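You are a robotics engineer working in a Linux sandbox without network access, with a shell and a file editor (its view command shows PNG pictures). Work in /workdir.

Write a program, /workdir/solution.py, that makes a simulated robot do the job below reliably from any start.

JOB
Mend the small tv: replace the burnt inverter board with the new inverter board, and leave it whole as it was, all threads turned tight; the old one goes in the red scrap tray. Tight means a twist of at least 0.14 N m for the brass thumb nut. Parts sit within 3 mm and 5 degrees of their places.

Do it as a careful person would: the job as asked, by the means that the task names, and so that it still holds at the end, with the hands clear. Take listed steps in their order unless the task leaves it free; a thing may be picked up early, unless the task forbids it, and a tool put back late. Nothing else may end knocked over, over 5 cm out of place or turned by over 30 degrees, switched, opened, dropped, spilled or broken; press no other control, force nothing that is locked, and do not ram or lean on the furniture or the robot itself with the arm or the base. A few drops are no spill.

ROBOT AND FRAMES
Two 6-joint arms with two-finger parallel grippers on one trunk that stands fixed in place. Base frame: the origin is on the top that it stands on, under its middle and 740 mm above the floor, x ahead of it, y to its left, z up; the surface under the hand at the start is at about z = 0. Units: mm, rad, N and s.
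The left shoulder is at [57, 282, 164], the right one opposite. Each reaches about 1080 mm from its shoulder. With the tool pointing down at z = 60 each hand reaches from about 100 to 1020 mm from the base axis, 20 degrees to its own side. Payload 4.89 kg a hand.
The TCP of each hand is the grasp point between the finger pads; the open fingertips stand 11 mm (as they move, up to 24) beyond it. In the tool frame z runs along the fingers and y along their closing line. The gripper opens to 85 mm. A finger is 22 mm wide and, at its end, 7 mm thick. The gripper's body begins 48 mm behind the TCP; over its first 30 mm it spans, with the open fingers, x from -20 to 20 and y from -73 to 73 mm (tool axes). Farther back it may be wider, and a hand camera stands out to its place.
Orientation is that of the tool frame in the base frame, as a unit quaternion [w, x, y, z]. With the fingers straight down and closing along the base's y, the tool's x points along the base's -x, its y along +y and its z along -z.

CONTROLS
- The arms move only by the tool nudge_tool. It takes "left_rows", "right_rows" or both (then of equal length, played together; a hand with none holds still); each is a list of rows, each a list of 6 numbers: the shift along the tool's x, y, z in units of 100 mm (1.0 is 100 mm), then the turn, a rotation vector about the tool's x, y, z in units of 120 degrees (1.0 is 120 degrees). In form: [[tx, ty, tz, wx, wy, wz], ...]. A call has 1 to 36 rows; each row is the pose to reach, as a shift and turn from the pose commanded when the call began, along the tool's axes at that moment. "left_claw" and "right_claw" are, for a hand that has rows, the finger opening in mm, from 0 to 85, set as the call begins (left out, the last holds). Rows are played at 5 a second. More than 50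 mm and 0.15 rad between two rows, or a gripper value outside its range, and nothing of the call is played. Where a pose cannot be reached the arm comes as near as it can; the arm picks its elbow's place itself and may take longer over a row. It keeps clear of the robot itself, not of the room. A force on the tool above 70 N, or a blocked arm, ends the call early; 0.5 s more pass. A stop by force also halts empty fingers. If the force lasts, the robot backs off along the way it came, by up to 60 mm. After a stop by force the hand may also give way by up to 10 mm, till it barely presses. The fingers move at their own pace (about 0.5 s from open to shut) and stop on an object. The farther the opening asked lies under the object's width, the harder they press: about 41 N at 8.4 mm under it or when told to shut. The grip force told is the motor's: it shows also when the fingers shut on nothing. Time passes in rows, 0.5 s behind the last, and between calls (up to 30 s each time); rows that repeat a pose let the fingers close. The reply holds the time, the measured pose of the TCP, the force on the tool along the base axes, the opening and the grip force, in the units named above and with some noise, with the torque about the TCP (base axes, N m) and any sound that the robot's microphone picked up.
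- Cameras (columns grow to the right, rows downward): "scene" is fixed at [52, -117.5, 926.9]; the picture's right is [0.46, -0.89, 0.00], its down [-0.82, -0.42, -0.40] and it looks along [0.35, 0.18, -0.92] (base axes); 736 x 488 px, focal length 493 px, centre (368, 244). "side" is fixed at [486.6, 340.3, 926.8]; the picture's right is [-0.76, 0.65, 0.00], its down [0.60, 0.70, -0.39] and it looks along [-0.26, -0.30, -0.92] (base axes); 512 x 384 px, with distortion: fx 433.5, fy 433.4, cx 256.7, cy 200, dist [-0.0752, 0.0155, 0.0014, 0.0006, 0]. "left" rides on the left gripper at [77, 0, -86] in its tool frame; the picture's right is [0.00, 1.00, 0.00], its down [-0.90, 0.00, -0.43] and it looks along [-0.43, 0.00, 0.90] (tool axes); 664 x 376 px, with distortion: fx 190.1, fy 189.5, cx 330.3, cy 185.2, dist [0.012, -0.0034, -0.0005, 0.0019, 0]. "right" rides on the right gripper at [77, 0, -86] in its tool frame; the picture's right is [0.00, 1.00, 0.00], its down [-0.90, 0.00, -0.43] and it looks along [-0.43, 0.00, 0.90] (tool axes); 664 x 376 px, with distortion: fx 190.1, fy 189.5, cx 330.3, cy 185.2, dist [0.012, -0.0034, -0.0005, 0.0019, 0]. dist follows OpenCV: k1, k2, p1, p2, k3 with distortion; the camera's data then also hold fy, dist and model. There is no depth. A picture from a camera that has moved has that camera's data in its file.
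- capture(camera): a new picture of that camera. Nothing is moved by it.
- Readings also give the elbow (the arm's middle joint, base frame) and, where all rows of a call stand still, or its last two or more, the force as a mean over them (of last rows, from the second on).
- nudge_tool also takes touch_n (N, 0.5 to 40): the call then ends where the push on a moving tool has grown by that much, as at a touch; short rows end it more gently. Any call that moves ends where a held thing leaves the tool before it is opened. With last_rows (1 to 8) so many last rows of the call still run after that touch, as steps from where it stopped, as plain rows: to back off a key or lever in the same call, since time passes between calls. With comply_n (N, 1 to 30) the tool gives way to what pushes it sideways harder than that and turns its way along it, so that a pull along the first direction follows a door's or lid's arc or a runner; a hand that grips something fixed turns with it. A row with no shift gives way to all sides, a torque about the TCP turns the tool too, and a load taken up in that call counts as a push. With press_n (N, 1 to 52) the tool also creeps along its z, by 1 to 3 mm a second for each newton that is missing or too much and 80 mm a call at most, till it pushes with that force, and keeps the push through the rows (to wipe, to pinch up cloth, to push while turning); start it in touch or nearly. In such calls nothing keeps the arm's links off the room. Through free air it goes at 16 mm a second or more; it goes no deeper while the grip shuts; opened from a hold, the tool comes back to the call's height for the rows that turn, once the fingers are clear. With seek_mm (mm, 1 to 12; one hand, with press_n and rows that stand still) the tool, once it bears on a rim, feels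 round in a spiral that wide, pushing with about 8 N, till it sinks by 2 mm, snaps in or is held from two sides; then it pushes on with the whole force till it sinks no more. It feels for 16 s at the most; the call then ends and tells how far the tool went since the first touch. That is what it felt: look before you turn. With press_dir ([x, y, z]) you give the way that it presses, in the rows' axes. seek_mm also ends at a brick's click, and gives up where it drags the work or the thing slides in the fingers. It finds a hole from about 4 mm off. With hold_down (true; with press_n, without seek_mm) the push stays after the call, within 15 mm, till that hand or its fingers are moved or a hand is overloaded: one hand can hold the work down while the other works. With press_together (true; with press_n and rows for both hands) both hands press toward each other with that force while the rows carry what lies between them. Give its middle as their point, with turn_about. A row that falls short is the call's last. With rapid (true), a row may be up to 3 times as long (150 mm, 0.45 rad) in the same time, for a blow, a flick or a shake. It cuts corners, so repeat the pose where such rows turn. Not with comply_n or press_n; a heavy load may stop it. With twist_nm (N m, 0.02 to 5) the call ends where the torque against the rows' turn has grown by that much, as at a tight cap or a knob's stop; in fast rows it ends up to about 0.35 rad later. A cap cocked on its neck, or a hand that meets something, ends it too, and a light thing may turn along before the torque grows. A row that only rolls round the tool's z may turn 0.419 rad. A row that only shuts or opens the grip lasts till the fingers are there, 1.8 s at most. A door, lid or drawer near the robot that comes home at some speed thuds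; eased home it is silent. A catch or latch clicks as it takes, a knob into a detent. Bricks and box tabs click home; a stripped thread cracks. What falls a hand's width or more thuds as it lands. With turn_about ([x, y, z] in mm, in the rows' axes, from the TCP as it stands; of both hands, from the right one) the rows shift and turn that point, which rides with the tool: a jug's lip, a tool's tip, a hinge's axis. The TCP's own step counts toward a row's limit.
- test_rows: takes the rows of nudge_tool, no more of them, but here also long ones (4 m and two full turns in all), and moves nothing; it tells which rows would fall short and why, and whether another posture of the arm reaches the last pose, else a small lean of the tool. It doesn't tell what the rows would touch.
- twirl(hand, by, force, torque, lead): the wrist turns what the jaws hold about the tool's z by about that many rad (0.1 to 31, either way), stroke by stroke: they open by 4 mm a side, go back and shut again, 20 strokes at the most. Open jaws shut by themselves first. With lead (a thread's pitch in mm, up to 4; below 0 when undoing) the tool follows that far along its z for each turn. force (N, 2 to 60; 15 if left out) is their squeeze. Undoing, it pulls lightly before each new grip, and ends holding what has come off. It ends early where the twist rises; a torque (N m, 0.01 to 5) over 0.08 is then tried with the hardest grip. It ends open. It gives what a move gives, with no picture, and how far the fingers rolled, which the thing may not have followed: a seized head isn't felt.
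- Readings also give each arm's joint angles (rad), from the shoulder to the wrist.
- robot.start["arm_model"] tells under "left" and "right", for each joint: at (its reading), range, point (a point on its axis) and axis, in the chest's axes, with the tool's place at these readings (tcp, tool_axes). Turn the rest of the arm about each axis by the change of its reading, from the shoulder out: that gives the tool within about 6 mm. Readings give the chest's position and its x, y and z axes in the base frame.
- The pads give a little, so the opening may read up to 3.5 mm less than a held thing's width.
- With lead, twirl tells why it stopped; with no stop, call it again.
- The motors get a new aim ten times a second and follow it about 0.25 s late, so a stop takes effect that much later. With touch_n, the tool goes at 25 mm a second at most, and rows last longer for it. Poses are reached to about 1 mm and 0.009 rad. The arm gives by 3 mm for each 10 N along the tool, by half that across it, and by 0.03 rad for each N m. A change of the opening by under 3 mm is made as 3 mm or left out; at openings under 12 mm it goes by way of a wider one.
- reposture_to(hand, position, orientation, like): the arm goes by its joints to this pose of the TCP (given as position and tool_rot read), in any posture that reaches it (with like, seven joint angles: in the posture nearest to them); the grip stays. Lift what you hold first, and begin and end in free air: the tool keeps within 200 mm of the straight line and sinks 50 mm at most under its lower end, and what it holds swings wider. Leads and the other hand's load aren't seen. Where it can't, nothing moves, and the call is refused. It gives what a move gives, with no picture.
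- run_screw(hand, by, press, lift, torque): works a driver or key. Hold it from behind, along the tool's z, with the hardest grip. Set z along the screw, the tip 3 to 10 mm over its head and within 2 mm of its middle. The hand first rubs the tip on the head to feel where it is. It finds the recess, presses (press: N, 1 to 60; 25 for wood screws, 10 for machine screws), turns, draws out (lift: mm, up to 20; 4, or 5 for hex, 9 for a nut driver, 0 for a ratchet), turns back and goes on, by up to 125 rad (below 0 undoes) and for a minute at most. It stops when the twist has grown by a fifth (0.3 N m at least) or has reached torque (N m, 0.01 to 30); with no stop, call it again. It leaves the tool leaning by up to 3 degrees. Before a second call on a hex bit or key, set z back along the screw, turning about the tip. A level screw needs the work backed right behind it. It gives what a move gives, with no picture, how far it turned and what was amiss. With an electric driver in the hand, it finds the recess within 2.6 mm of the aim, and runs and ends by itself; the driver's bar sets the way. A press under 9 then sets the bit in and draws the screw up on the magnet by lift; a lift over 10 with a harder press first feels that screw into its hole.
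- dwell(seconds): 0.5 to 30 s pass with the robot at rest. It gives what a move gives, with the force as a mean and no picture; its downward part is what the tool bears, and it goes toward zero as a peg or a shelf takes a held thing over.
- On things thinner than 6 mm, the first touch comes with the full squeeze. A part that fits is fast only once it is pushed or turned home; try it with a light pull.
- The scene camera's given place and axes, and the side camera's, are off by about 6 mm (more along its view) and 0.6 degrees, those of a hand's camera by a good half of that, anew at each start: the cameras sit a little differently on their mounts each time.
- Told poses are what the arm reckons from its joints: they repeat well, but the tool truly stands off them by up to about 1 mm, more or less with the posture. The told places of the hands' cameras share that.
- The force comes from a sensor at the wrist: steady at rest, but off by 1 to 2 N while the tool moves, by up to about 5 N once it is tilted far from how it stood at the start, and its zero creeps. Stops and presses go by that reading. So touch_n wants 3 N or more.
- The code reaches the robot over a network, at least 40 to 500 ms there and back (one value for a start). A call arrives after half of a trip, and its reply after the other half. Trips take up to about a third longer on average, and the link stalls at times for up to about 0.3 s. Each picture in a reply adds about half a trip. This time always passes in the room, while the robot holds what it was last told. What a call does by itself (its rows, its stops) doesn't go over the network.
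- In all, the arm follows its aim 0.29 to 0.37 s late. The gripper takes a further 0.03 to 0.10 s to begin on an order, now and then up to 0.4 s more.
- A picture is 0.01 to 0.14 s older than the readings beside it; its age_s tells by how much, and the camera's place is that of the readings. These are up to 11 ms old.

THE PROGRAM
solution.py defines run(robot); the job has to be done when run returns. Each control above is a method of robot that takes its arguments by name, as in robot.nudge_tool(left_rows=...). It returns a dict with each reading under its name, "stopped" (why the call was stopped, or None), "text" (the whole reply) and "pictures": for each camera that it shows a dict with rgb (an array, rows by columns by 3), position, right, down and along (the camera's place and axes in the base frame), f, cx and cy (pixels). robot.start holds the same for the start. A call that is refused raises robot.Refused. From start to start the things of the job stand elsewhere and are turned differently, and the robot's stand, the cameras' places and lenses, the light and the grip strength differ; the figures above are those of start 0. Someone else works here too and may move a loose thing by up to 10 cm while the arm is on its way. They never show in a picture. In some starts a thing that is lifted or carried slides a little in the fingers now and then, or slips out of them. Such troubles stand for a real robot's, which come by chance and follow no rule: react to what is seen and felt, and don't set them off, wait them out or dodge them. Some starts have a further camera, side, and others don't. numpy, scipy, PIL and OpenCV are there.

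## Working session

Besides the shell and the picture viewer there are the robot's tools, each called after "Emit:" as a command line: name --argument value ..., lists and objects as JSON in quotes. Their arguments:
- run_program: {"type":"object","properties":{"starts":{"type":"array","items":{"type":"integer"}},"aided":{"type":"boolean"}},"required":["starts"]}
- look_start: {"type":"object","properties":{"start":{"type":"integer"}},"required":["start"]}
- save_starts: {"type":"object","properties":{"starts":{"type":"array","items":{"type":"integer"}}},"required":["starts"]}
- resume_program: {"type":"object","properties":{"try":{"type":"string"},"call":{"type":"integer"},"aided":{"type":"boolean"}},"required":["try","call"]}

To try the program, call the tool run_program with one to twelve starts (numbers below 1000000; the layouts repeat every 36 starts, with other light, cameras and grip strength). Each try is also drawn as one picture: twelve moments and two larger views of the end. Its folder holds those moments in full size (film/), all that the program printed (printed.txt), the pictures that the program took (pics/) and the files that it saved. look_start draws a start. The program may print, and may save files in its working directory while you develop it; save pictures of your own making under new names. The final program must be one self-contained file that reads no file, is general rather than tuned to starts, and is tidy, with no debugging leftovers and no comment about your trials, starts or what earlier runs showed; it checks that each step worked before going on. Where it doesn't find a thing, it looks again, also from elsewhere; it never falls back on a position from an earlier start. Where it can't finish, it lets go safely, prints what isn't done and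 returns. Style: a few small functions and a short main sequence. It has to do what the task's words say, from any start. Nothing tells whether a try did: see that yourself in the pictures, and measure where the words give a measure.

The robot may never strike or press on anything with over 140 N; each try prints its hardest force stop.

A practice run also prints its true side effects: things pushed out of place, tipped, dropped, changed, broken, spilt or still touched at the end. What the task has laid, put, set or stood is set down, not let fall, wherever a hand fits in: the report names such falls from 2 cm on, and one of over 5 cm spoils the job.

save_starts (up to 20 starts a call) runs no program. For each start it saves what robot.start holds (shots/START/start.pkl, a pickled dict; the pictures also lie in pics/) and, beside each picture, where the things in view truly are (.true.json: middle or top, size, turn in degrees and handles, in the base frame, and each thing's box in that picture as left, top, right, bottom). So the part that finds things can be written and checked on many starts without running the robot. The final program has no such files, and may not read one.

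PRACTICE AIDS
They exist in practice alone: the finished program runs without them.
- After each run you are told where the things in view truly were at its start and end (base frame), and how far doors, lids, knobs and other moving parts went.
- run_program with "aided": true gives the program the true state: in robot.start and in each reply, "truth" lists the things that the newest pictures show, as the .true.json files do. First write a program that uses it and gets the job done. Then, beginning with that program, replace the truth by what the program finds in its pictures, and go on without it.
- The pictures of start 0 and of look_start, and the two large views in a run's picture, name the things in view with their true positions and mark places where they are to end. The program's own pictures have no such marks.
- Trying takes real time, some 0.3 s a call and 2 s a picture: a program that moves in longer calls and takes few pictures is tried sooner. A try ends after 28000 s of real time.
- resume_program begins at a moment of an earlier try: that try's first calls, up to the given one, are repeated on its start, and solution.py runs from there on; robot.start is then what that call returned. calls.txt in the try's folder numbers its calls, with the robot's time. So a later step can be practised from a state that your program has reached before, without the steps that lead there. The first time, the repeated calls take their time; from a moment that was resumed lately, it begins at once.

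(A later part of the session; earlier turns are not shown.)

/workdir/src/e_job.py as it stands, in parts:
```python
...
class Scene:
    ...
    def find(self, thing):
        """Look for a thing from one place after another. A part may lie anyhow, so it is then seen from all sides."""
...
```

Emit:
run_program --starts '[300,301,302,303,304,305,306,307,308,309,310,311]'

```text
start 300: the program ran to its end; ended at 1114 s after 250 calls; force stops 0; side effects: none; picture: runs/037_start300/film.png
truly, at the start (base frame, mm): small television middle [287.0, -159.0, 32.0], turned -107.0 degrees; new inverter board middle [79.0, 131.0, 7.0], turned 45.0 degrees; insulating frame middle [239.0, -145.0, 46.0], turned -107.0 degrees; steel cover middle [239.0, -145.0, 59.0], turned -107.0 degrees; brass thumb nut middle [254.0, -95.0, 61.0], turned -107.0 degrees; brass thumb nut middle [224.0, -195.0, 61.0], turned -107.0 degrees; burnt inverter board middle [239.0, -145.0, 44.0], turned -107.0 degrees; red scrap tray top [343.0, 169.0, 4.0], turned -112.0 degrees; leaflet middle [580.0, -30.0, 133.0], turned -90.0 degrees; red scrap tray middle [343.0, 169.0, 13.0], turned -112.0 degrees
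truly, at the end (base frame, mm): small television middle [286.0, -158.0, 32.0], turned -107.0 degrees; new inverter board middle [238.0, -144.0, 44.0], turned -107.0 degrees; insulating frame middle [238.0, -144.0, 46.0], turned -107.0 degrees; steel cover middle [238.0, -143.0, 59.0], turned -107.0 degrees; brass thumb nut middle [253.0, -94.0, 61.0], turned -145.0 degrees; brass thumb nut middle [223.0, -193.0, 61.0], turned -148.0 degrees; burnt inverter board middle [343.0, 169.0, 11.0], turned -112.0 degrees; red scrap tray top [343.0, 169.0, 4.0], turned -112.0 degrees; leaflet middle [580.0, -30.0, 133.0], turned -90.0 degrees
The TV is mended.

start 301: the program ran to its end; ended at 1128 s after 251 calls; force stops 0; side effects: none; picture: runs/037_start301/film.png
truly, at the start (base frame, mm): small television middle [262.0, -129.0, 32.0], turned -116.0 degrees; new inverter board middle [145.0, 147.0, 7.0], turned -177.0 degrees; insulating frame middle [217.0, -107.0, 46.0], turned -116.0 degrees; steel cover middle [217.0, -107.0, 59.0], turned -116.0 degrees; brass thumb nut middle [240.0, -60.0, 61.0], turned -116.0 degrees; brass thumb nut middle [194.0, -154.0, 61.0], turned -116.0 degrees; burnt inverter board middle [217.0, -107.0, 44.0], turned -116.0 degrees; red scrap tray top [350.0, 236.0, 4.0], turned -60.0 degrees; leaflet middle [605.0, -69.0, 133.0], turned -95.0 degrees; red scrap tray middle [350.0, 236.0, 13.0], turned -60.0 degrees
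truly, at the end (base frame, mm): small television middle [260.0, -127.0, 32.0], turned -116.0 degrees; new inverter board middle [215.0, -105.0, 44.0], turned -116.0 degrees; insulating frame middle [215.0, -105.0, 46.0], turned -116.0 degrees; steel cover middle [215.0, -106.0, 59.0], turned -116.0 degrees; brass thumb nut middle [238.0, -58.0, 61.0], turned -153.0 degrees; brass thumb nut middle [192.0, -152.0, 61.0], turned -155.0 degrees; burnt inverter board middle [350.0, 236.0, 11.0], turned 120.0 degrees; red scrap tray top [350.0, 236.0, 4.0], turned -60.0 degrees; leaflet middle [605.0, -69.0, 133.0], turned -95.0 degrees
The TV is mended.

start 302: the program ran to its end; ended at 1250 s after 252 calls; force stops 0; side effects: none; picture: runs/037_start302/film.png
truly, at the start (base frame, mm): small television middle [265.0, -171.0, 32.0], turned -71.0 degrees; new inverter board middle [133.0, 105.0, 7.0], turned 154.0 degrees; insulating frame middle [218.0, -187.0, 46.0], turned -71.0 degrees; steel cover middle [218.0, -187.0, 59.0], turned -71.0 degrees; brass thumb nut middle [201.0, -138.0, 61.0], turned -71.0 degrees; brass thumb nut middle [236.0, -236.0, 61.0], turned -71.0 degrees; burnt inverter board middle [218.0, -187.0, 44.0], turned -71.0 degrees; red scrap tray top [418.0, 238.0, 4.0], turned -63.0 degrees; leaflet middle [546.0, -161.0, 133.0], turned -87.0 degrees; red scrap tray middle [418.0, 238.0, 13.0], turned -63.0 degrees
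truly, at the end (base frame, mm): small television middle [264.0, -170.0, 32.0], turned -71.0 degrees; new inverter board middle [217.0, -187.0, 44.0], turned -71.0 degrees; insulating frame middle [217.0, -187.0, 46.0], turned -71.0 degrees; steel cover middle [217.0, -185.0, 59.0], turned -71.0 degrees; brass thumb nut middle [200.0, -137.0, 61.0], turned -110.0 degrees; brass thumb nut middle [234.0, -235.0, 61.0], turned -113.0 degrees; burnt inverter board middle [418.0, 238.0, 11.0], turned -63.0 degrees; red scrap tray top [418.0, 238.0, 4.0], turned -63.0 degrees; leaflet middle [546.0, -161.0, 133.0], turned -87.0 degrees
The TV is mended.

start 303: the program ran to its end; ended at 1181 s after 294 calls; force stops 0; side effects: none; picture: runs/037_start303/film.png
truly, at the start (base frame, mm): small television middle [274.0, -157.0, 32.0], turned -137.0 degrees; new inverter board middle [152.0, 229.0, 7.0], turned -17.0 degrees; insulating frame middle [240.0, -120.0, 46.0], turned -137.0 degrees; steel cover middle [240.0, -120.0, 59.0], turned -137.0 degrees; brass thumb nut middle [278.0, -85.0, 61.0], turned -137.0 degrees; brass thumb nut middle [202.0, -155.0, 61.0], turned -137.0 degrees; red scrap tray top [363.0, 243.0, 4.0], turned -72.0 degrees; leaflet middle [613.0, 57.0, 133.0], turned -91.0 degrees; red scrap tray middle [363.0, 243.0, 13.0], turned -72.0 degrees
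truly, at the end (base frame, mm): small television middle [272.0, -154.0, 32.0], turned -137.0 degrees; new inverter board middle [238.0, -118.0, 44.0], turned -138.0 degrees; insulating frame middle [239.0, -117.0, 46.0], turned -138.0 degrees; steel cover middle [239.0, -118.0, 59.0], turned -138.0 degrees; brass thumb nut middle [277.0, -82.0, 61.0], turned -173.0 degrees; brass thumb nut middle [200.0, -153.0, 61.0], turned 127.0 degrees; burnt inverter board middle [364.0, 244.0, 11.0], turned 108.0 degrees; red scrap tray top [363.0, 243.0, 4.0], turned -72.0 degrees
The TV is mended.

start 304: the program ran to its end; ended at 1330 s after 298 calls; force stops 0; side effects: none; picture: runs/037_start304/film.png
truly, at the start (base frame, mm): small television middle [279.0, -162.0, 32.0], turned -92.0 degrees; new inverter board middle [157.0, 120.0, 7.0], turned 138.0 degrees; insulating frame middle [229.0, -160.0, 46.0], turned -92.0 degrees; steel cover middle [229.0, -160.0, 59.0], turned -92.0 degrees; brass thumb nut middle [231.0, -108.0, 61.0], turned -92.0 degrees; brass thumb nut middle [227.0, -212.0, 61.0], turned -92.0 degrees; burnt inverter board middle [229.0, -160.0, 44.0], turned -92.0 degrees; red scrap tray top [408.0, 188.0, 4.0], turned -114.0 degrees; leaflet middle [551.0, -177.0, 133.0], turned -85.0 degrees; red scrap tray middle [408.0, 188.0, 13.0], turned -114.0 degrees
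truly, at the end (base frame, mm): small television middle [278.0, -160.0, 32.0], turned -92.0 degrees; new inverter board middle [229.0, -158.0, 44.0], turned -92.0 degrees; insulating frame middle [229.0, -159.0, 46.0], turned -92.0 degrees; steel cover middle [228.0, -158.0, 59.0], turned -93.0 degrees; brass thumb nut middle [231.0, -106.0, 61.0], turned -130.0 degrees; brass thumb nut middle [226.0, -210.0, 61.0], turned 48.0 degrees; burnt inverter board middle [409.0, 188.0, 11.0], turned 66.0 degrees; red scrap tray top [408.0, 188.0, 4.0], turned -114.0 degrees; leaflet middle [551.0, -177.0, 133.0], turned -85.0 degrees
The TV is mended.

start 305: the program ran to its end; ended at 1306 s after 301 calls; force stops 0; side effects: none; picture: runs/037_start305/film.png
truly, at the start (base frame, mm): small television middle [214.0, -147.0, 32.0], turned -96.0 degrees; new inverter board middle [0.0, 178.0, 7.0], turned -82.0 degrees; insulating frame middle [164.0, -142.0, 46.0], turned -96.0 degrees; steel cover middle [164.0, -142.0, 59.0], turned -96.0 degrees; brass thumb nut middle [170.0, -90.0, 61.0], turned -96.0 degrees; brass thumb nut middle [159.0, -193.0, 61.0], turned -96.0 degrees; red scrap tray top [251.0, 168.0, 4.0], turned 13.0 degrees; leaflet middle [474.0, 106.0, 133.0], turned -91.0 degrees; red scrap tray middle [251.0, 168.0, 13.0], turned 13.0 degrees
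truly, at the end (base frame, mm): small television middle [213.0, -145.0, 32.0], turned -96.0 degrees; new inverter board middle [163.0, -140.0, 44.0], turned -96.0 degrees; insulating frame middle [162.0, -140.0, 46.0], turned -96.0 degrees; steel cover middle [164.0, -140.0, 59.0], turned -96.0 degrees; brass thumb nut middle [169.0, -88.0, 61.0], turned 47.0 degrees; brass thumb nut middle [157.0, -192.0, 61.0], turned 43.0 degrees; burnt inverter board middle [252.0, 167.0, 11.0], turned 12.0 degrees; red scrap tray top [251.0, 168.0, 4.0], turned 13.0 degrees; red scrap tray middle [251.0, 168.0, 13.0], turned 13.0 degrees
The TV is mended.

start 306: the program ran to its end; ended at 1227 s after 279 calls; force stops 0; side effects: none; picture: runs/037_start306/film.png
truly, at the start (base frame, mm): small television middle [203.0, -155.0, 32.0], turned -100.0 degrees; new inverter board middle [42.0, 199.0, 7.0], turned -169.0 degrees; insulating frame middle [154.0, -147.0, 46.0], turned -100.0 degrees; steel cover middle [154.0, -147.0, 59.0], turned -100.0 degrees; brass thumb nut middle [163.0, -96.0, 61.0], turned -100.0 degrees; brass thumb nut middle [145.0, -198.0, 61.0], turned -100.0 degrees; red scrap tray top [258.0, 249.0, 4.0], turned -101.0 degrees; leaflet middle [488.0, 25.0, 133.0], turned -99.0 degrees; red scrap tray middle [258.0, 249.0, 13.0], turned -101.0 degrees
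truly, at the end (base frame, mm): small television middle [200.0, -154.0, 32.0], turned -100.0 degrees; new inverter board middle [151.0, -146.0, 44.0], turned -99.0 degrees; insulating frame middle [151.0, -146.0, 46.0], turned -99.0 degrees; steel cover middle [151.0, -145.0, 59.0], turned -100.0 degrees; brass thumb nut middle [160.0, -94.0, 61.0], turned -137.0 degrees; brass thumb nut middle [142.0, -196.0, 61.0], turned 39.0 degrees; burnt inverter board middle [258.0, 249.0, 11.0], turned -101.0 degrees; red scrap tray top [258.0, 249.0, 4.0], turned -101.0 degrees; leaflet middle [488.0, 25.0, 133.0], turned -99.0 degrees
The TV is mended.

start 307: the program ran to its end; ended at 1111 s after 247 calls; force stops 0; side effects: none; picture: runs/037_start307/film.png
truly, at the start (base frame, mm): small television middle [280.0, -165.0, 32.0], turned -127.0 degrees; new inverter board middle [129.0, 153.0, 7.0], turned -51.0 degrees; insulating frame middle [240.0, -135.0, 46.0], turned -127.0 degrees; steel cover middle [240.0, -135.0, 59.0], turned -127.0 degrees; brass thumb nut middle [271.0, -93.0, 61.0], turned -127.0 degrees; brass thumb nut middle [209.0, -176.0, 61.0], turned -127.0 degrees; burnt inverter board middle [240.0, -135.0, 44.0], turned -127.0 degrees; red scrap tray top [434.0, 232.0, 4.0], turned -91.0 degrees; leaflet middle [623.0, -118.0, 133.0], turned -89.0 degrees; red scrap tray middle [434.0, 232.0, 13.0], turned -91.0 degrees
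truly, at the end (base frame, mm): small television middle [279.0, -163.0, 32.0], turned -127.0 degrees; new inverter board middle [239.0, -133.0, 44.0], turned -127.0 degrees; insulating frame middle [239.0, -133.0, 46.0], turned -127.0 degrees; steel cover middle [239.0, -133.0, 59.0], turned -127.0 degrees; brass thumb nut middle [270.0, -92.0, 61.0], turned -165.0 degrees; brass thumb nut middle [207.0, -175.0, 61.0], turned -168.0 degrees; burnt inverter board middle [434.0, 232.0, 11.0], turned 88.0 degrees; red scrap tray top [434.0, 232.0, 4.0], turned -91.0 degrees; leaflet middle [623.0, -118.0, 133.0], turned -89.0 degrees
The TV is mended.

start 308: the program ran to its end; ended at 1219 s after 288 calls; force stops 0; side effects: none; picture: runs/037_start308/film.png
truly, at the start (base frame, mm): small television middle [294.0, 19.0, 32.0], turned -29.0 degrees; new inverter board middle [187.0, 432.0, 7.0], turned 52.0 degrees; insulating frame middle [270.0, -25.0, 46.0], turned -29.0 degrees; steel cover middle [270.0, -25.0, 59.0], turned -29.0 degrees; brass thumb nut middle [224.0, 0.0, 61.0], turned -29.0 degrees; brass thumb nut middle [315.0, -50.0, 61.0], turned -29.0 degrees; burnt inverter board middle [270.0, -25.0, 44.0], turned -29.0 degrees; red scrap tray top [416.0, 415.0, 4.0], turned -97.0 degrees; leaflet middle [623.0, 101.0, 133.0], turned -87.0 degrees; red scrap tray middle [416.0, 415.0, 13.0], turned -97.0 degrees
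truly, at the end (base frame, mm): small television middle [293.0, 20.0, 32.0], turned -30.0 degrees; new inverter board middle [268.0, -24.0, 44.0], turned -30.0 degrees; insulating frame middle [268.0, -24.0, 46.0], turned -30.0 degrees; steel cover middle [268.0, -23.0, 59.0], turned -30.0 degrees; brass thumb nut middle [223.0, 2.0, 61.0], turned -68.0 degrees; brass thumb nut middle [313.0, -50.0, 61.0], turned -130.0 degrees; burnt inverter board middle [416.0, 415.0, 11.0], turned -97.0 degrees; red scrap tray top [416.0, 415.0, 4.0], turned -97.0 degrees; leaflet middle [623.0, 101.0, 133.0], turned -87.0 degrees
The TV is mended.

start 309: the program ran to its end; ended at 1222 s after 280 calls; force stops 0; side effects: none; picture: runs/037_start309/film.png
truly, at the start (base frame, mm): small television middle [263.0, -116.0, 32.0], turned -44.0 degrees; new inverter board middle [144.0, 291.0, 7.0], turned 6.0 degrees; insulating frame middle [229.0, -152.0, 46.0], turned -44.0 degrees; steel cover middle [229.0, -152.0, 59.0], turned -44.0 degrees; brass thumb nut middle [191.0, -116.0, 61.0], turned -44.0 degrees; brass thumb nut middle [266.0, -188.0, 61.0], turned -44.0 degrees; burnt inverter board middle [229.0, -152.0, 44.0], turned -44.0 degrees; red scrap tray top [424.0, 225.0, 4.0], turned -89.0 degrees; leaflet middle [604.0, 16.0, 133.0], turned -90.0 degrees; red scrap tray middle [424.0, 225.0, 13.0], turned -89.0 degrees
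truly, at the end (base frame, mm): small television middle [262.0, -115.0, 32.0], turned -44.0 degrees; new inverter board middle [227.0, -151.0, 44.0], turned -44.0 degrees; insulating frame middle [228.0, -151.0, 46.0], turned -44.0 degrees; steel cover middle [227.0, -151.0, 59.0], turned -44.0 degrees; brass thumb nut middle [190.0, -115.0, 61.0], turned -84.0 degrees; brass thumb nut middle [265.0, -187.0, 61.0], turned -86.0 degrees; burnt inverter board middle [425.0, 225.0, 11.0], turned 91.0 degrees; red scrap tray top [424.0, 225.0, 4.0], turned -89.0 degrees; leaflet middle [604.0, 16.0, 133.0], turned -90.0 degrees
The TV is mended.

start 310: the program ran to its end; ended at 1236 s after 279 calls; force stops 0; side effects: none; picture: runs/037_start310/film.png
truly, at the start (base frame, mm): small television middle [252.0, -180.0, 32.0], turned -106.0 degrees; new inverter board middle [116.0, 146.0, 7.0], turned 95.0 degrees; insulating frame middle [204.0, -167.0, 46.0], turned -106.0 degrees; steel cover middle [204.0, -167.0, 59.0], turned -106.0 degrees; brass thumb nut middle [218.0, -117.0, 61.0], turned -106.0 degrees; brass thumb nut middle [189.0, -217.0, 61.0], turned -106.0 degrees; red scrap tray top [366.0, 147.0, 4.0], turned -72.0 degrees; leaflet middle [568.0, -15.0, 133.0], turned -90.0 degrees; red scrap tray middle [366.0, 147.0, 13.0], turned -72.0 degrees
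truly, at the end (base frame, mm): small television middle [250.0, -179.0, 32.0], turned -106.0 degrees; new inverter board middle [201.0, -165.0, 44.0], turned -106.0 degrees; insulating frame middle [201.0, -166.0, 46.0], turned -106.0 degrees; steel cover middle [202.0, -165.0, 59.0], turned -107.0 degrees; brass thumb nut middle [216.0, -115.0, 61.0], turned -168.0 degrees; brass thumb nut middle [187.0, -215.0, 61.0], turned -147.0 degrees; burnt inverter board middle [366.0, 147.0, 11.0], turned -72.0 degrees; red scrap tray top [366.0, 147.0, 4.0], turned -72.0 degrees
The TV is mended.

start 311: the program ran to its end; ended at 1263 s after 278 calls; force stops 0; side effects: none; picture: runs/037_start311/film.png
truly, at the start (base frame, mm): small television middle [291.0, 40.0, 32.0], turned -98.0 degrees; new inverter board middle [145.0, 284.0, 7.0], turned -12.0 degrees; insulating frame middle [241.0, 47.0, 46.0], turned -98.0 degrees; steel cover middle [241.0, 47.0, 59.0], turned -98.0 degrees; brass thumb nut middle [249.0, 99.0, 61.0], turned -98.0 degrees; brass thumb nut middle [234.0, -4.0, 61.0], turned -98.0 degrees; burnt inverter board middle [241.0, 47.0, 44.0], turned -98.0 degrees; red scrap tray top [322.0, 456.0, 4.0], turned -63.0 degrees; red scrap tray middle [322.0, 456.0, 13.0], turned -63.0 degrees; leaflet middle [577.0, 34.0, 133.0], turned -94.0 degrees
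truly, at the end (base frame, mm): small television middle [286.0, 43.0, 32.0], turned -98.0 degrees; new inverter board middle [237.0, 51.0, 44.0], turned -98.0 degrees; insulating frame middle [237.0, 50.0, 46.0], turned -98.0 degrees; steel cover middle [237.0, 51.0, 59.0], turned -98.0 degrees; brass thumb nut middle [244.0, 102.0, 61.0], turned -135.0 degrees; brass thumb nut middle [229.0, -1.0, 61.0], turned -139.0 degrees; burnt inverter board middle [323.0, 456.0, 11.0], turned 117.0 degrees; red scrap tray top [322.0, 456.0, 4.0], turned -63.0 degrees; leaflet middle [577.0, 34.0, 133.0], turned -94.0 degrees
The TV is mended.
```

View /workdir/runs/037_start304/film.png

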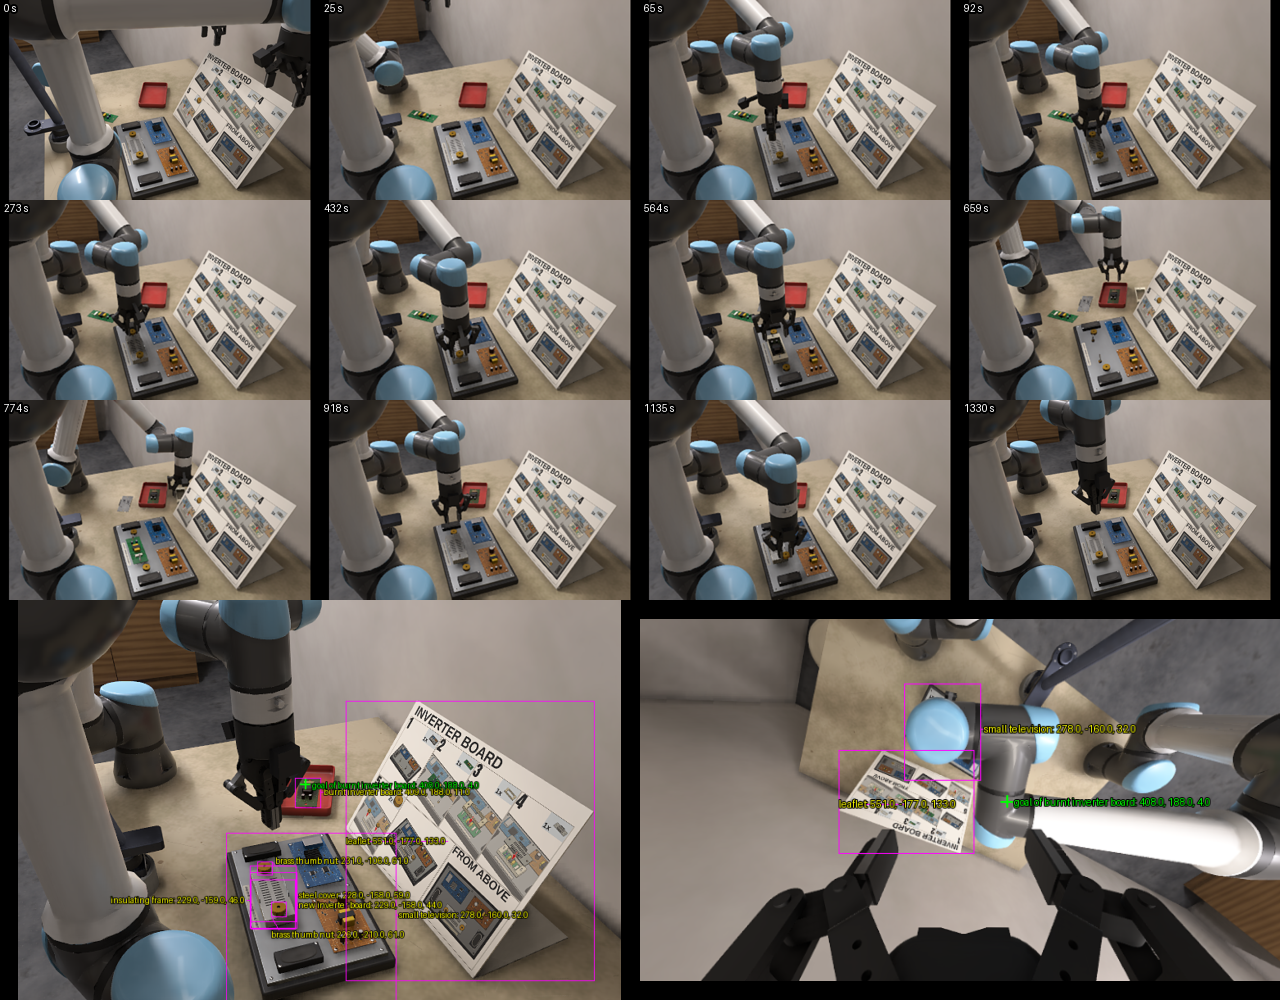

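```bash
cd /workdir/runs; ls 037_start304 | head; head -30 037_start304/calls.txt | cut -c1-220; grep -n twirl 037_start304/calls.txt | cut -c1-400
```

```text
calls.txt
film
film.png
pics
printed.txt
solution.py
1 1.2 s nudge_tool
2 2.6 s nudge_tool
3 5.4 s nudge_tool
4 8.2 s nudge_tool
5 8.4 s test_rows
6 9.4 s nudge_tool
7 9.5 s capture
8 9.8 s test_rows
9 12.9 s nudge_tool
10 13.1 s capture
11 13.3 s test_rows
12 16.9 s nudge_tool
13 17.1 s capture
14 17.3 s test_rows
15 25.3 s nudge_tool
16 27.0 s nudge_tool
17 27.1 s capture
18 31.0 s test_rows
19 57.2 s nudge_tool
20 57.3 s capture
21 57.7 s test_rows
22 61.3 s nudge_tool
23 61.4 s capture
24 61.8 s test_rows
25 65.0 s nudge_tool
26 65.2 s capture
27 65.5 s test_rows
28 68.8 s nudge_tool
29 68.9 s capture
30 69.3 s test_rows
43:43 162.2 s twirl
45:45 239.6 s twirl
47:47 272.8 s twirl
66:66 368.1 s twirl
68:68 431.7 s twirl
70:70 492.4 s twirl
255:255 1011.2 s twirl
257:257 1075.2 s twirl
259:259 1112.2 s twirl
289:289 1220.4 s twirl
291:291 1283.6 s twirl
293:293 1321.7 s twirl
```

```bash
cd /workdir/runs; for d in 037_start3*; do echo -n "$d caps=$(grep -c capture $d/calls.txt) twirl=$(grep -c twirl $d/calls.txt) nudge=$(grep -c nudge $d/calls.txt) test=$(grep -c test_rows $d/calls.txt) : "; awk '{printf "%s", substr($4,1,2)=="tw"?"W":substr($4,1,1)}' $d/calls.txt | sed 's/t//g'; echo; done; ls 037_start304/pics | head -100 | tr '\n' ' '; cat 037_start304/printed.txt
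```

```text
037_start300 caps=43 twirl=12 nudge=145 test=50 : nnnnncncncnncncncncncncncncnnnWnWnWnnncnnnncncnnnWnWnWnnncnnnncncnnnnncnnnncncnnnnncnnnncncnnnnnncnnnncncnnnnncnnnncncnnnnncnnnncncnnnnncnnnncncnnnnncnncnnnncncnnnWnWnWnnnnncnnnnncnnnncncnnnWnWnWnnnnn
037_start301 caps=43 twirl=12 nudge=146 test=50 : nnnnncncncnncncncncncncncncnnnWnWnWnnncnnnncncnnnWnWnWnnncnnnncncnnnnncnnnncncnnnnncnnnncncnnnnnncnnnncnncnnnnncnnnncncnnnnncnnnncncnnnnncnncnnnncncnnnnncnnnncncnnnWnWnWnnnnncnnnnncnnnncncnnnWnWnWnnnnn
037_start302 caps=43 twirl=12 nudge=146 test=51 : nnnnncncncnncncncncncncncncnnnWnWnWnnncnnnncncncnnnWnWnWnnncnnnncncnnnnncnnnncncnnnnnncnnnncncnnnnnncnnnncncnnnnncnnnncncnnnnnncnnnncncnnnnncnnnncncnnnnncnnnncncnnnWnWnWnnnnncnnnnncnnnncncnnnWnWnWnnnnn
037_start303 caps=51 twirl=12 nudge=163 test=68 : nnnnncncncnncncncncncncncncnnnWnWnWnnncnnnncncnnnWnWnWnnncnnnncncnnnnncnnnncncnnnnncnnnncncnnnnnncnnnncncnnnnncncncncncncnnnnncnnnncncnnnnncnnnncncnnnnncnnnncncnnnnncnnnncncnnnnncnnnncncnnnWnWnWnnnnncnnnnncnnnncncnnnWnWnWnnnnn
037_start304 caps=54 twirl=12 nudge=172 test=60 : nnnnncncncnncncncncncncncncnnnWnWnWnnncnnnncncnnnWnWnWnnncnnnncncnnnnnncnnnncncnnnnnncnncnncncnnnnnncnnnncncnnnnncnnnncncnnnnncnnnncncnnnnnncnnnncncnnnnnncncncncncncnnnnnncnnnncncnnnnncnncnnnncncnnnWnWnWnnnnncnnnnncnncnnnncncnnnWnWnWnnnnn
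037_start305 caps=51 twirl=12 nudge=170 test=68 : nnnnncncncnncncncncncncncncnnnWnWnWnnncnnnncncnnnWnWnWnnncnnnncncnnnnnncnnnncncnnnnnncnnnncncnnnnnncnnnncncnnnnncnnnncncnnnnnnncncncncncncnnnnnncnnnncncnnnnnncnnnncncnnnnnncnnnncncnnnnncnnnncncnnnWnWnWnnnnncnnnnncnnnncncnnnWnWnWnnnnn
037_start306 caps=47 twirl=12 nudge=159 test=61 : nnnnncncncnncncncncncncncncnnnWnWnWnnncnnnncncnnnWnWnWnnncnnnncncncnnnnncnnnncncnnnnnncnnnncncnnnnnncnnnncncnnnnncnnnncncnnnnnncnnnncncnnnnnncnncnnnncncnnnnncnnnncncnnnnncnnnncncnnnWnWnWnnnnncnnnnncnnnncncnnnWnWnWnnnnn
037_start307 caps=42 twirl=12 nudge=143 test=50 : nnnnncncncnncncncncncncncncnnnWnWnWnnncnnnncncnnnWnWnWnnncnnnncncnnnnncnnnncncnnnnncnnnncncnnnnnncnnnncncnnnnncnnnncncnnnnncnnnncncnnnnncnnnncncnnnnncnnnncncnnnWnWnWnnnnncnnnnncnnnncncnnnWnWnWnnnnn
037_start308 caps=46 twirl=12 nudge=155 test=75 : nnnnncncncnncncncncncncncncnnnWnWnWnnncnnnncncncnnnWnWnWnnncnnnncncnnnnncnnnncncnnnnncnnnncncnnnnnncnnnncncnnnnncnnnncncnnnnnncnnnncncnnnnncnnnncncnnnnncnnnncncnnnnncnnnncncnnnWnWnWnnnnncnnnnncnnnncncnnnWnWnWnnnnn
037_start309 caps=46 twirl=12 nudge=155 test=67 : nnnnncncncnncncncncncncncncnnnWnWnWnnncnnnncncncnnnWnWnWnnncnnnncncnnnnncnnnncncnnnnncnnnncncnnnnnncnnnncnncnnnnncnnnncncnnnnncnnnncncnnnnncnnnncncnnnnncnnnncncnnnnncnnnncncnnnWnWnWnnnnncnnnnncnnnncncnnnWnWnWnnnnn
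037_start310 caps=51 twirl=12 nudge=159 test=57 : nnnnncncncnncncncncncncncncnnnWnWnWnnncnnnncncnnnWnWnWnnncnnnncncncnnnnncnnnncncnnnnnncnnnncncnnnnnncnnnncncnnnnncnnnncncnnnncncncncncncnnnnnncnnnncncnnnnncnnnncncnnnnncnncnnnncncnnnWnWnWnnnnncnnnnncnncnnnncncnnnWnWnWnnnnn
037_start311 caps=46 twirl=12 nudge=157 test=63 : nnnnncncncnncncncncncncncncnnnWnWnWnnncnnnncncnnnWnWnWnnncnnnncncnnnnncnnnncncnnnnncnnnncncnnnnnncnnnncnncnnnnncnnnncncnnnnnncnnnncncnnnnncnnnncncnnnnncnnnncncnnnnncnncnnnncncnnnWnWnWnnnnncnnnnncnnnncncnnnWnWnWnnnnn
000_left.json 000_left.png 000_right.json 000_right.png 000_scene.json 000_scene.png 000_side.json 000_side.png 008_left.json 008_left.png 012_left.json 012_left.png 015_left.json 015_left.png 020_left.json 020_left.png 025_left.json 025_left.png 028_left.json 028_left.png 032_left.json 032_left.png 035_left.json 035_left.png 039_left.json 039_left.png 042_left.json 042_left.png 047_left.json 047_left.png 065_left.json 065_left.png 070_left.json 070_left.png 075_left.json 075_left.png 092_left.json 092_left.png 097_left.json 097_left.png 101_left.json 101_left.png 111_left.json 111_left.png 116_left.json 116_left.png 121_left.json 121_left.png 130_left.json 130_left.png 133_left.json 133_left.png 137_left.json 137_left.png 142_left.json 142_left.png 151_left.json 151_left.png 156_left.json 156_left.png 161_left.json 161_left.png 169_left.json 169_left.png 175_left.json 175_left.png 179_left.json 179_left.png 187_left.json 187_left.png 193_left.json 193_left.png 197_left.json 197_left.png 207_left.json 207_left.png 212_left.json 212_left.png 217_left.json 217_left.png 224_left.json 224_left.png 227_left.json 227_left.png 230_left.json 230_left.png 233_left.json 233_left.png 236_left.json 236_left.png 241_left.json 241_left.png 250_left.json 250_left.png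 255_left.json 255_left.png 259_left.json 259_left.png 268_left.json 268_left.png The TV is mended.
```

```bash
cd /workdir/runs; mkdir -p /workdir/pics; python3 - <<'E'
import glob,re,cv2,numpy as np
rows=[]
for s,first in ((303,None),(304,None),(305,None),(310,None)):
    d=f'037_start{s}'
    calls=[l.split() for l in open(d+'/calls.txt')]
    seq=''.join('W' if c[3]=='twirl' else c[3][0] for c in calls if c[3]!='test_rows')
    i=seq.find('cncncncnc',40)
    k=seq[:i].count('c')
    pics=sorted(p for p in glob.glob(d+'/pics/*_left.png') if not p.endswith('000_left.png'))
    sel=pics[k-2:k+6]
    print(s,[p[-12:-9] for p in sel])
    ims=[cv2.resize(cv2.imread(p),(498,282)) for p in sel]
    for im,p in zip(ims,sel): cv2.putText(im,f'{s}:{p[-12:-9]}',(5,20),0,0.6,(0,255,255),2)
    cv2.imwrite(f'/workdir/pics/z{s}.png',np.vstack([np.hstack(ims[:4]),np.hstack(ims[4:8])]))
a=[cv2.imread(f'/workdir/pics/z{s}.png') for s in (303,304,305,310)]
cv2.imwrite('/workdir/pics/za.png',np.vstack(a[:2]));cv2.imwrite('/workdir/pics/zb.png',np.vstack(a[2:]))
E
```

```text
303 ['153', '161', '167', '171', '174', '177', '180', '189']
304 ['212', '217', '224', '227', '230', '233', '236', '241']
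305 ['180', '184', '195', '198', '201', '204', '207', '212']
310 ['177', '182', '187', '190', '193', '196', '200', '204']
```

View /workdir/pics/za.png

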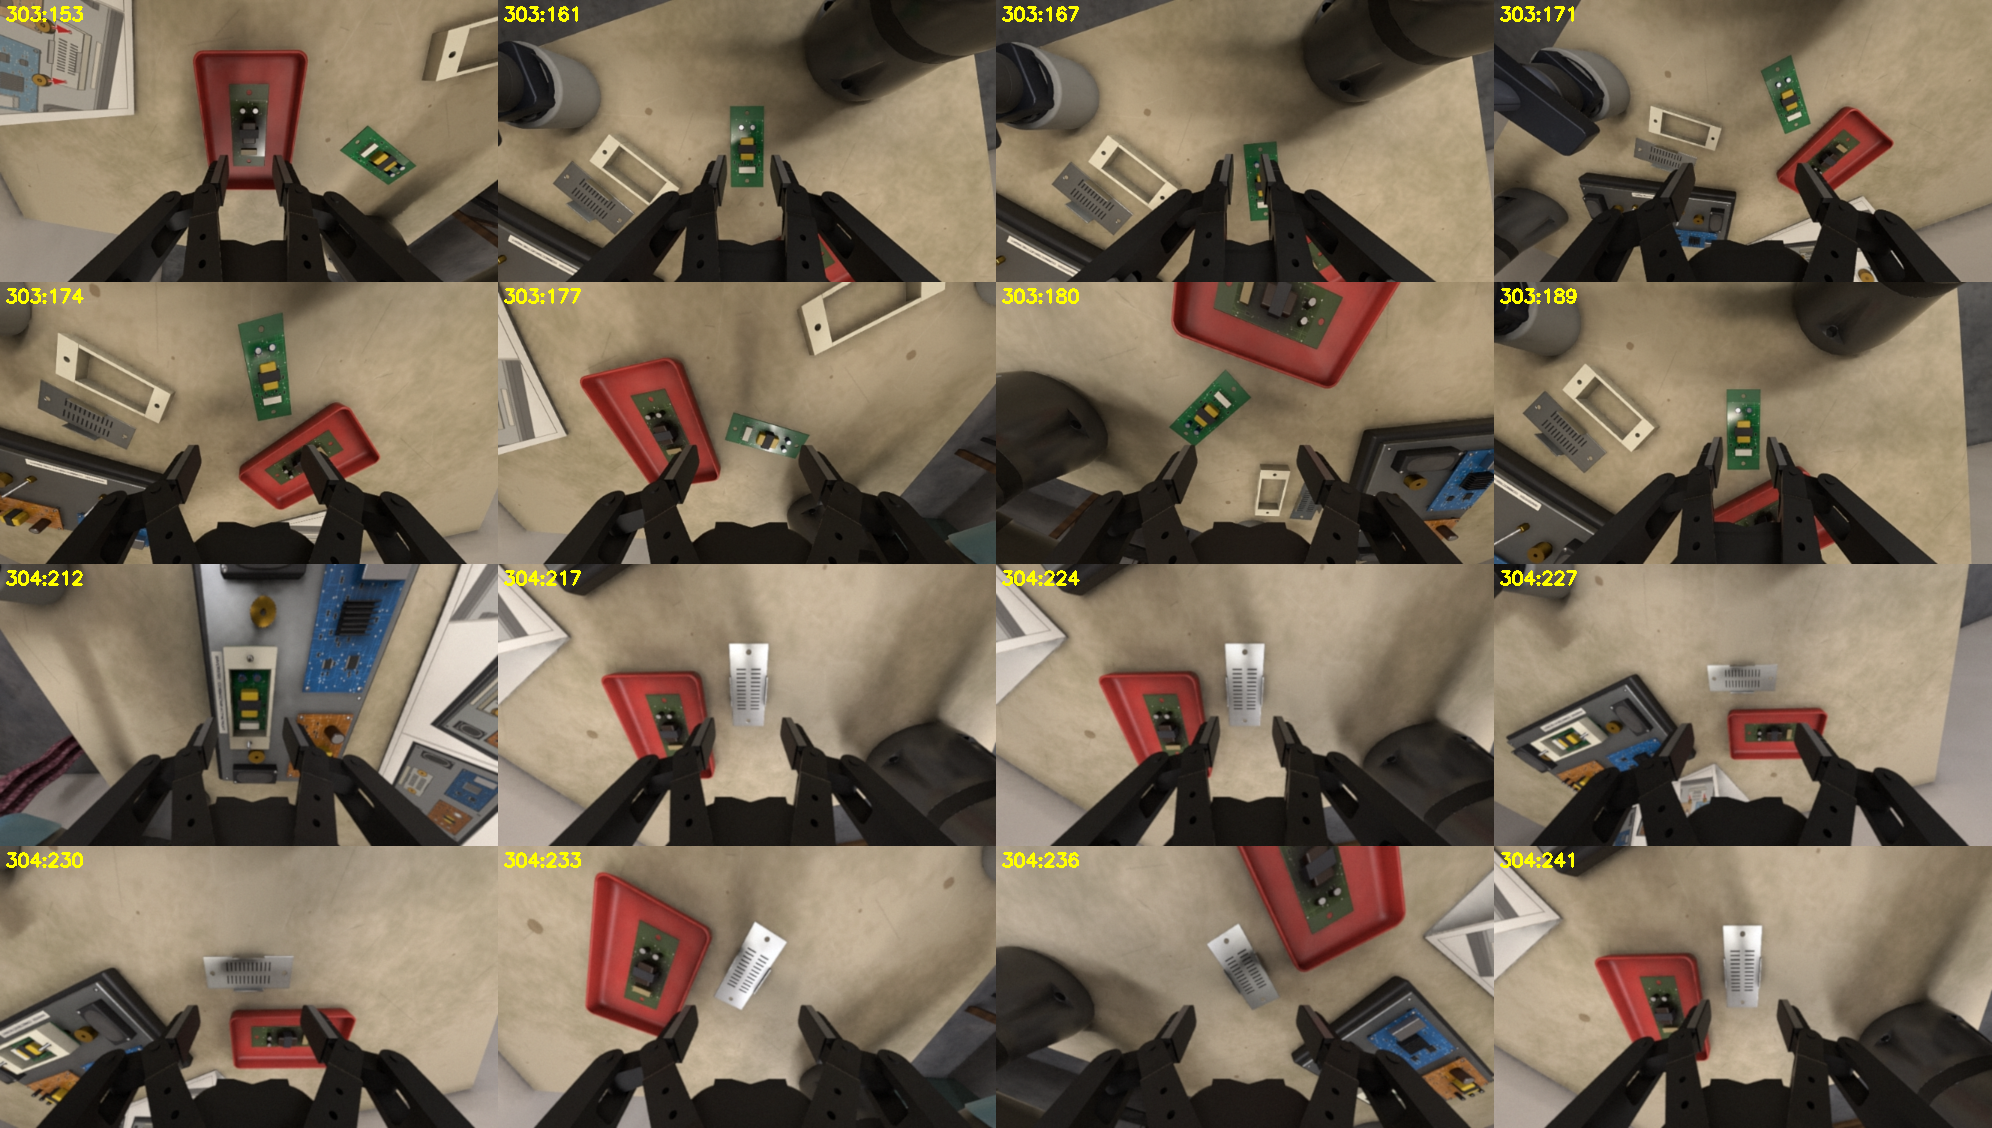

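View /workdir/pics/zb.png

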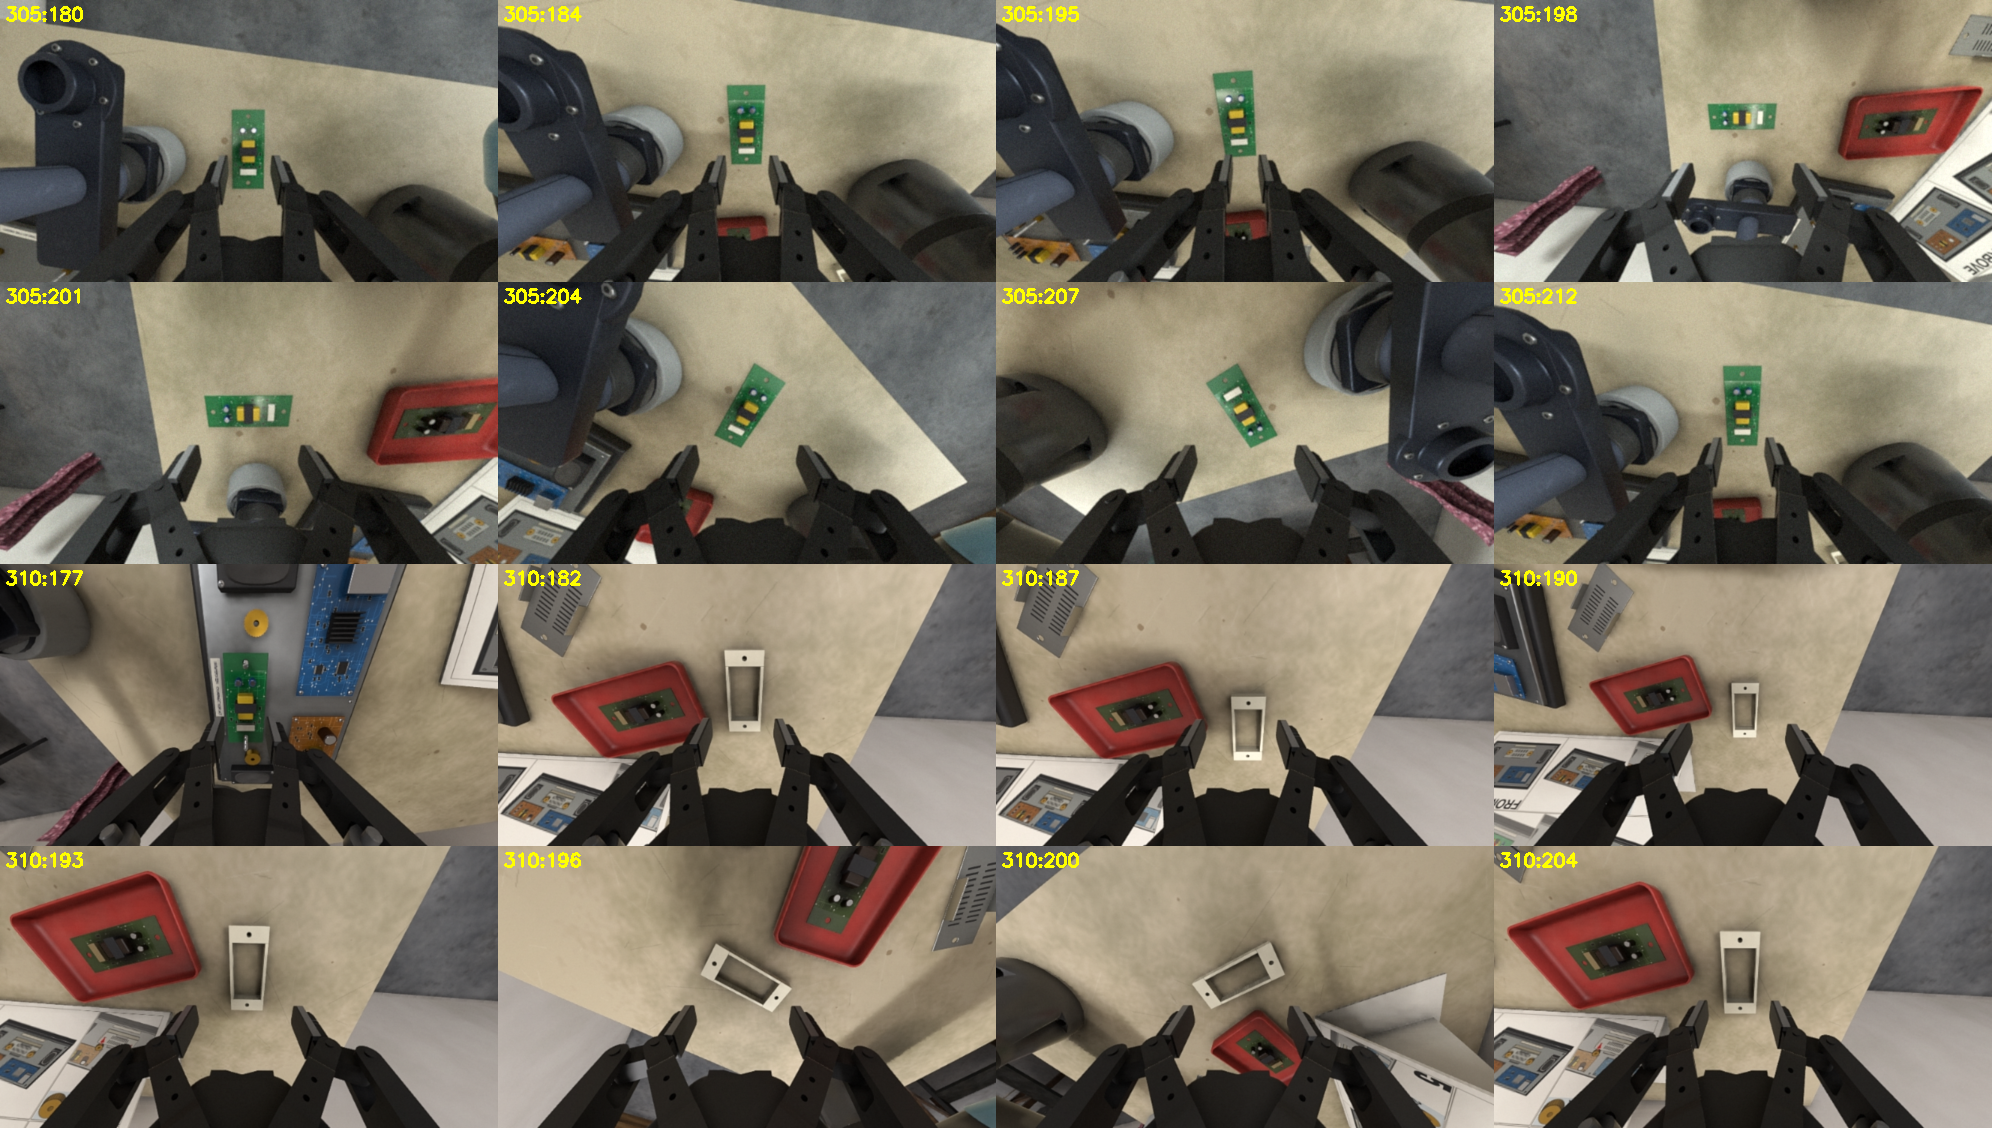

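```bash
cd /workdir/runs; python3 - <<'E'
for s in (303,304,305,310):
    d=f'037_start{s}'
    calls=[l.split() for l in open(d+'/calls.txt')]
    cs=[c for c in calls if c[3]!='test_rows']
    seq=''.join('W' if c[3]=='twirl' else c[3][0] for c in cs)
    i=seq.find('cncncncnc',40)
    print(s,' | '.join(f'{c[0]} {c[1]} {c[3][:3]}' for c in cs[i-9:i+1]))
E
cp /workdir/solution.py /workdir/src/final_037.py
cat > /workdir/solution.py <<'E'
def run(robot):
    print(robot.start['stopped'], '|', robot.start['left_position'], robot.start['left_gripper_width'], robot.start['left_force'])
    print(robot.start['text'][:700])
E
```

```text
303 132 581.5 nud | 133 581.6 cap | 140 596.5 nud | 141 596.6 cap | 142 598.2 nud | 143 603.0 nud | 144 604.1 nud | 145 605.3 nud | 146 607.3 nud | 147 607.4 cap
304 188 803.0 cap | 191 824.7 nud | 192 824.8 cap | 193 826.5 nud | 194 831.7 nud | 195 833.3 nud | 196 834.9 nud | 197 836.1 nud | 198 837.9 nud | 199 838.1 cap
305 161 703.8 nud | 162 704.0 cap | 163 705.5 nud | 164 710.4 nud | 165 711.6 nud | 166 716.5 nud | 169 718.3 nud | 170 719.5 nud | 171 720.8 nud | 172 720.9 cap
310 152 666.9 nud | 153 668.4 nud | 154 668.6 cap | 157 694.5 nud | 158 694.7 cap | 159 696.5 nud | 160 701.6 nud | 161 702.6 nud | 162 704.5 nud | 163 704.7 cap
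```

Emit:
resume_program --try "037_start304" --call 196

```text
start 304: the program ran to its end; ended at 835 s after 0 calls; force stops 0; side effects: none; picture: runs/038_start304/film.png
truly, at the start (base frame, mm): small television middle [279.0, -162.0, 32.0], turned -92.0 degrees; new inverter board middle [157.0, 120.0, 7.0], turned 138.0 degrees; insulating frame middle [229.0, -160.0, 46.0], turned -92.0 degrees; steel cover middle [229.0, -160.0, 59.0], turned -92.0 degrees; brass thumb nut middle [231.0, -108.0, 61.0], turned -92.0 degrees; brass thumb nut middle [227.0, -212.0, 61.0], turned -92.0 degrees; burnt inverter board middle [229.0, -160.0, 44.0], turned -92.0 degrees; red scrap tray top [408.0, 188.0, 4.0], turned -114.0 degrees; leaflet middle [551.0, -177.0, 133.0], turned -85.0 degrees; red scrap tray middle [408.0, 188.0, 13.0], turned -114.0 degrees
truly, at the end (base frame, mm): small television middle [279.0, -162.0, 32.0], turned -92.0 degrees; new inverter board middle [229.0, -160.0, 44.0], turned -92.0 degrees; insulating frame middle [230.0, -160.0, 46.0], turned -92.0 degrees; steel cover middle [272.0, 178.0, 6.0], turned 65.0 degrees; brass thumb nut middle [244.0, -70.0, 37.0], turned -93.0 degrees; brass thumb nut middle [237.0, -248.0, 37.0], turned 87.0 degrees; burnt inverter board middle [409.0, 188.0, 11.0], turned 66.0 degrees; red scrap tray top [408.0, 188.0, 4.0], turned -114.0 degrees; red scrap tray middle [408.0, 188.0, 13.0], turned -114.0 degrees
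stopped in row 5 (left hand): the held thing left the tool; the commanded pose is now the measured one | [271.6, 179.7, 35.2] 39.6 [1.4, 1.1, 0.1]
clock: 834.9
left_position: [271.6, 179.7, 35.2]
left_tool_rot: [0.001, -0.539, 0.842, 0.0]
left_force: [1.4, 1.1, 0.1]
left_moment: [-0.15, 0.2, -0.02]
left_gripper_width: 39.6
left_finger_force: 0.1
left_joint angles: [0.419, -0.12, 0.0, 2.599, 2.48, 1.573, 1.557]
left_elbow: [10.0, 434.0, 586.0]
right_position: [255.0, -158.4, 680.1]
right_tool_rot: [0.0, -0.259, 0.966, 0.0]
right_force: [-0.3, -0.3, 0.4]
right_moment: [0.06, -0.05, -0.01]
right_gripper_width: 85.2
right_finger_force: 0.0
right_joint angles: [0.508, -0.023, 0.0, 0.579, 0.557, 1.571, -0.017]
right_elbow: [48.1, -419.1, 589.0]
left joints allow a turn about the tool's z of: [4.538, -1.396]
chest position: [0.1, 0.1, 164.0]
```

Emit:
resume_program --try "037_start305" --call 169

```text
start 305: the program ran to its end; ended at 718 s after 0 calls; force stops 0; side effects: none; picture: runs/039_start305/film.png
truly, at the start (base frame, mm): small television middle [214.0, -147.0, 32.0], turned -96.0 degrees; new inverter board middle [0.0, 178.0, 7.0], turned -82.0 degrees; insulating frame middle [164.0, -142.0, 46.0], turned -96.0 degrees; steel cover middle [164.0, -142.0, 59.0], turned -96.0 degrees; brass thumb nut middle [170.0, -90.0, 61.0], turned -96.0 degrees; brass thumb nut middle [159.0, -193.0, 61.0], turned -96.0 degrees; red scrap tray top [251.0, 168.0, 4.0], turned 13.0 degrees; leaflet middle [474.0, 106.0, 133.0], turned -91.0 degrees; red scrap tray middle [251.0, 168.0, 13.0], turned 13.0 degrees
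truly, at the end (base frame, mm): small television middle [213.0, -146.0, 32.0], turned -96.0 degrees; new inverter board middle [-33.0, 145.0, 7.0], turned 8.0 degrees; insulating frame middle [347.0, 469.0, 8.0], turned 36.0 degrees; steel cover middle [329.0, 312.0, 6.0], turned 4.0 degrees; brass thumb nut middle [183.0, -51.0, 37.0], turned 84.0 degrees; brass thumb nut middle [164.0, -230.0, 37.0], turned 82.0 degrees; burnt inverter board middle [252.0, 167.0, 11.0], turned 12.0 degrees; red scrap tray top [251.0, 168.0, 4.0], turned 13.0 degrees; red scrap tray middle [251.0, 168.0, 13.0], turned 13.0 degrees
stopped in row 5 (left hand): the held thing left the tool; the commanded pose is now the measured one | [-18.1, 156.3, 66.1] 16.0 [0.0, 0.0, 0.5]
clock: 718.3
left_position: [-18.1, 156.3, 66.1]
left_tool_rot: [0.0, -0.03, 1.0, -0.001]
left_force: [0.0, 0.0, 0.5]
left_moment: [-0.02, -0.01, 0.02]
left_gripper_width: 16.0
left_finger_force: 0.1
left_joint angles: [1.349, -0.396, 0.0, 2.651, 2.258, 1.571, 1.41]
left_elbow: [17.0, 578.0, 555.8]
right_position: [255.1, -158.5, 680.4]
right_tool_rot: [0.0, -0.26, 0.966, -0.001]
right_force: [0.0, 0.0, -0.4]
right_moment: [0.01, -0.02, -0.03]
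right_gripper_width: 85.2
right_finger_force: 0.1
right_joint angles: [0.508, -0.019, 0.0, 0.572, 0.553, 1.573, -0.016]
right_elbow: [48.9, -418.0, 588.9]
left joints allow a turn about the tool's z of: [4.363, -1.571]
chest position: [0.0, 0.0, 163.9]
```

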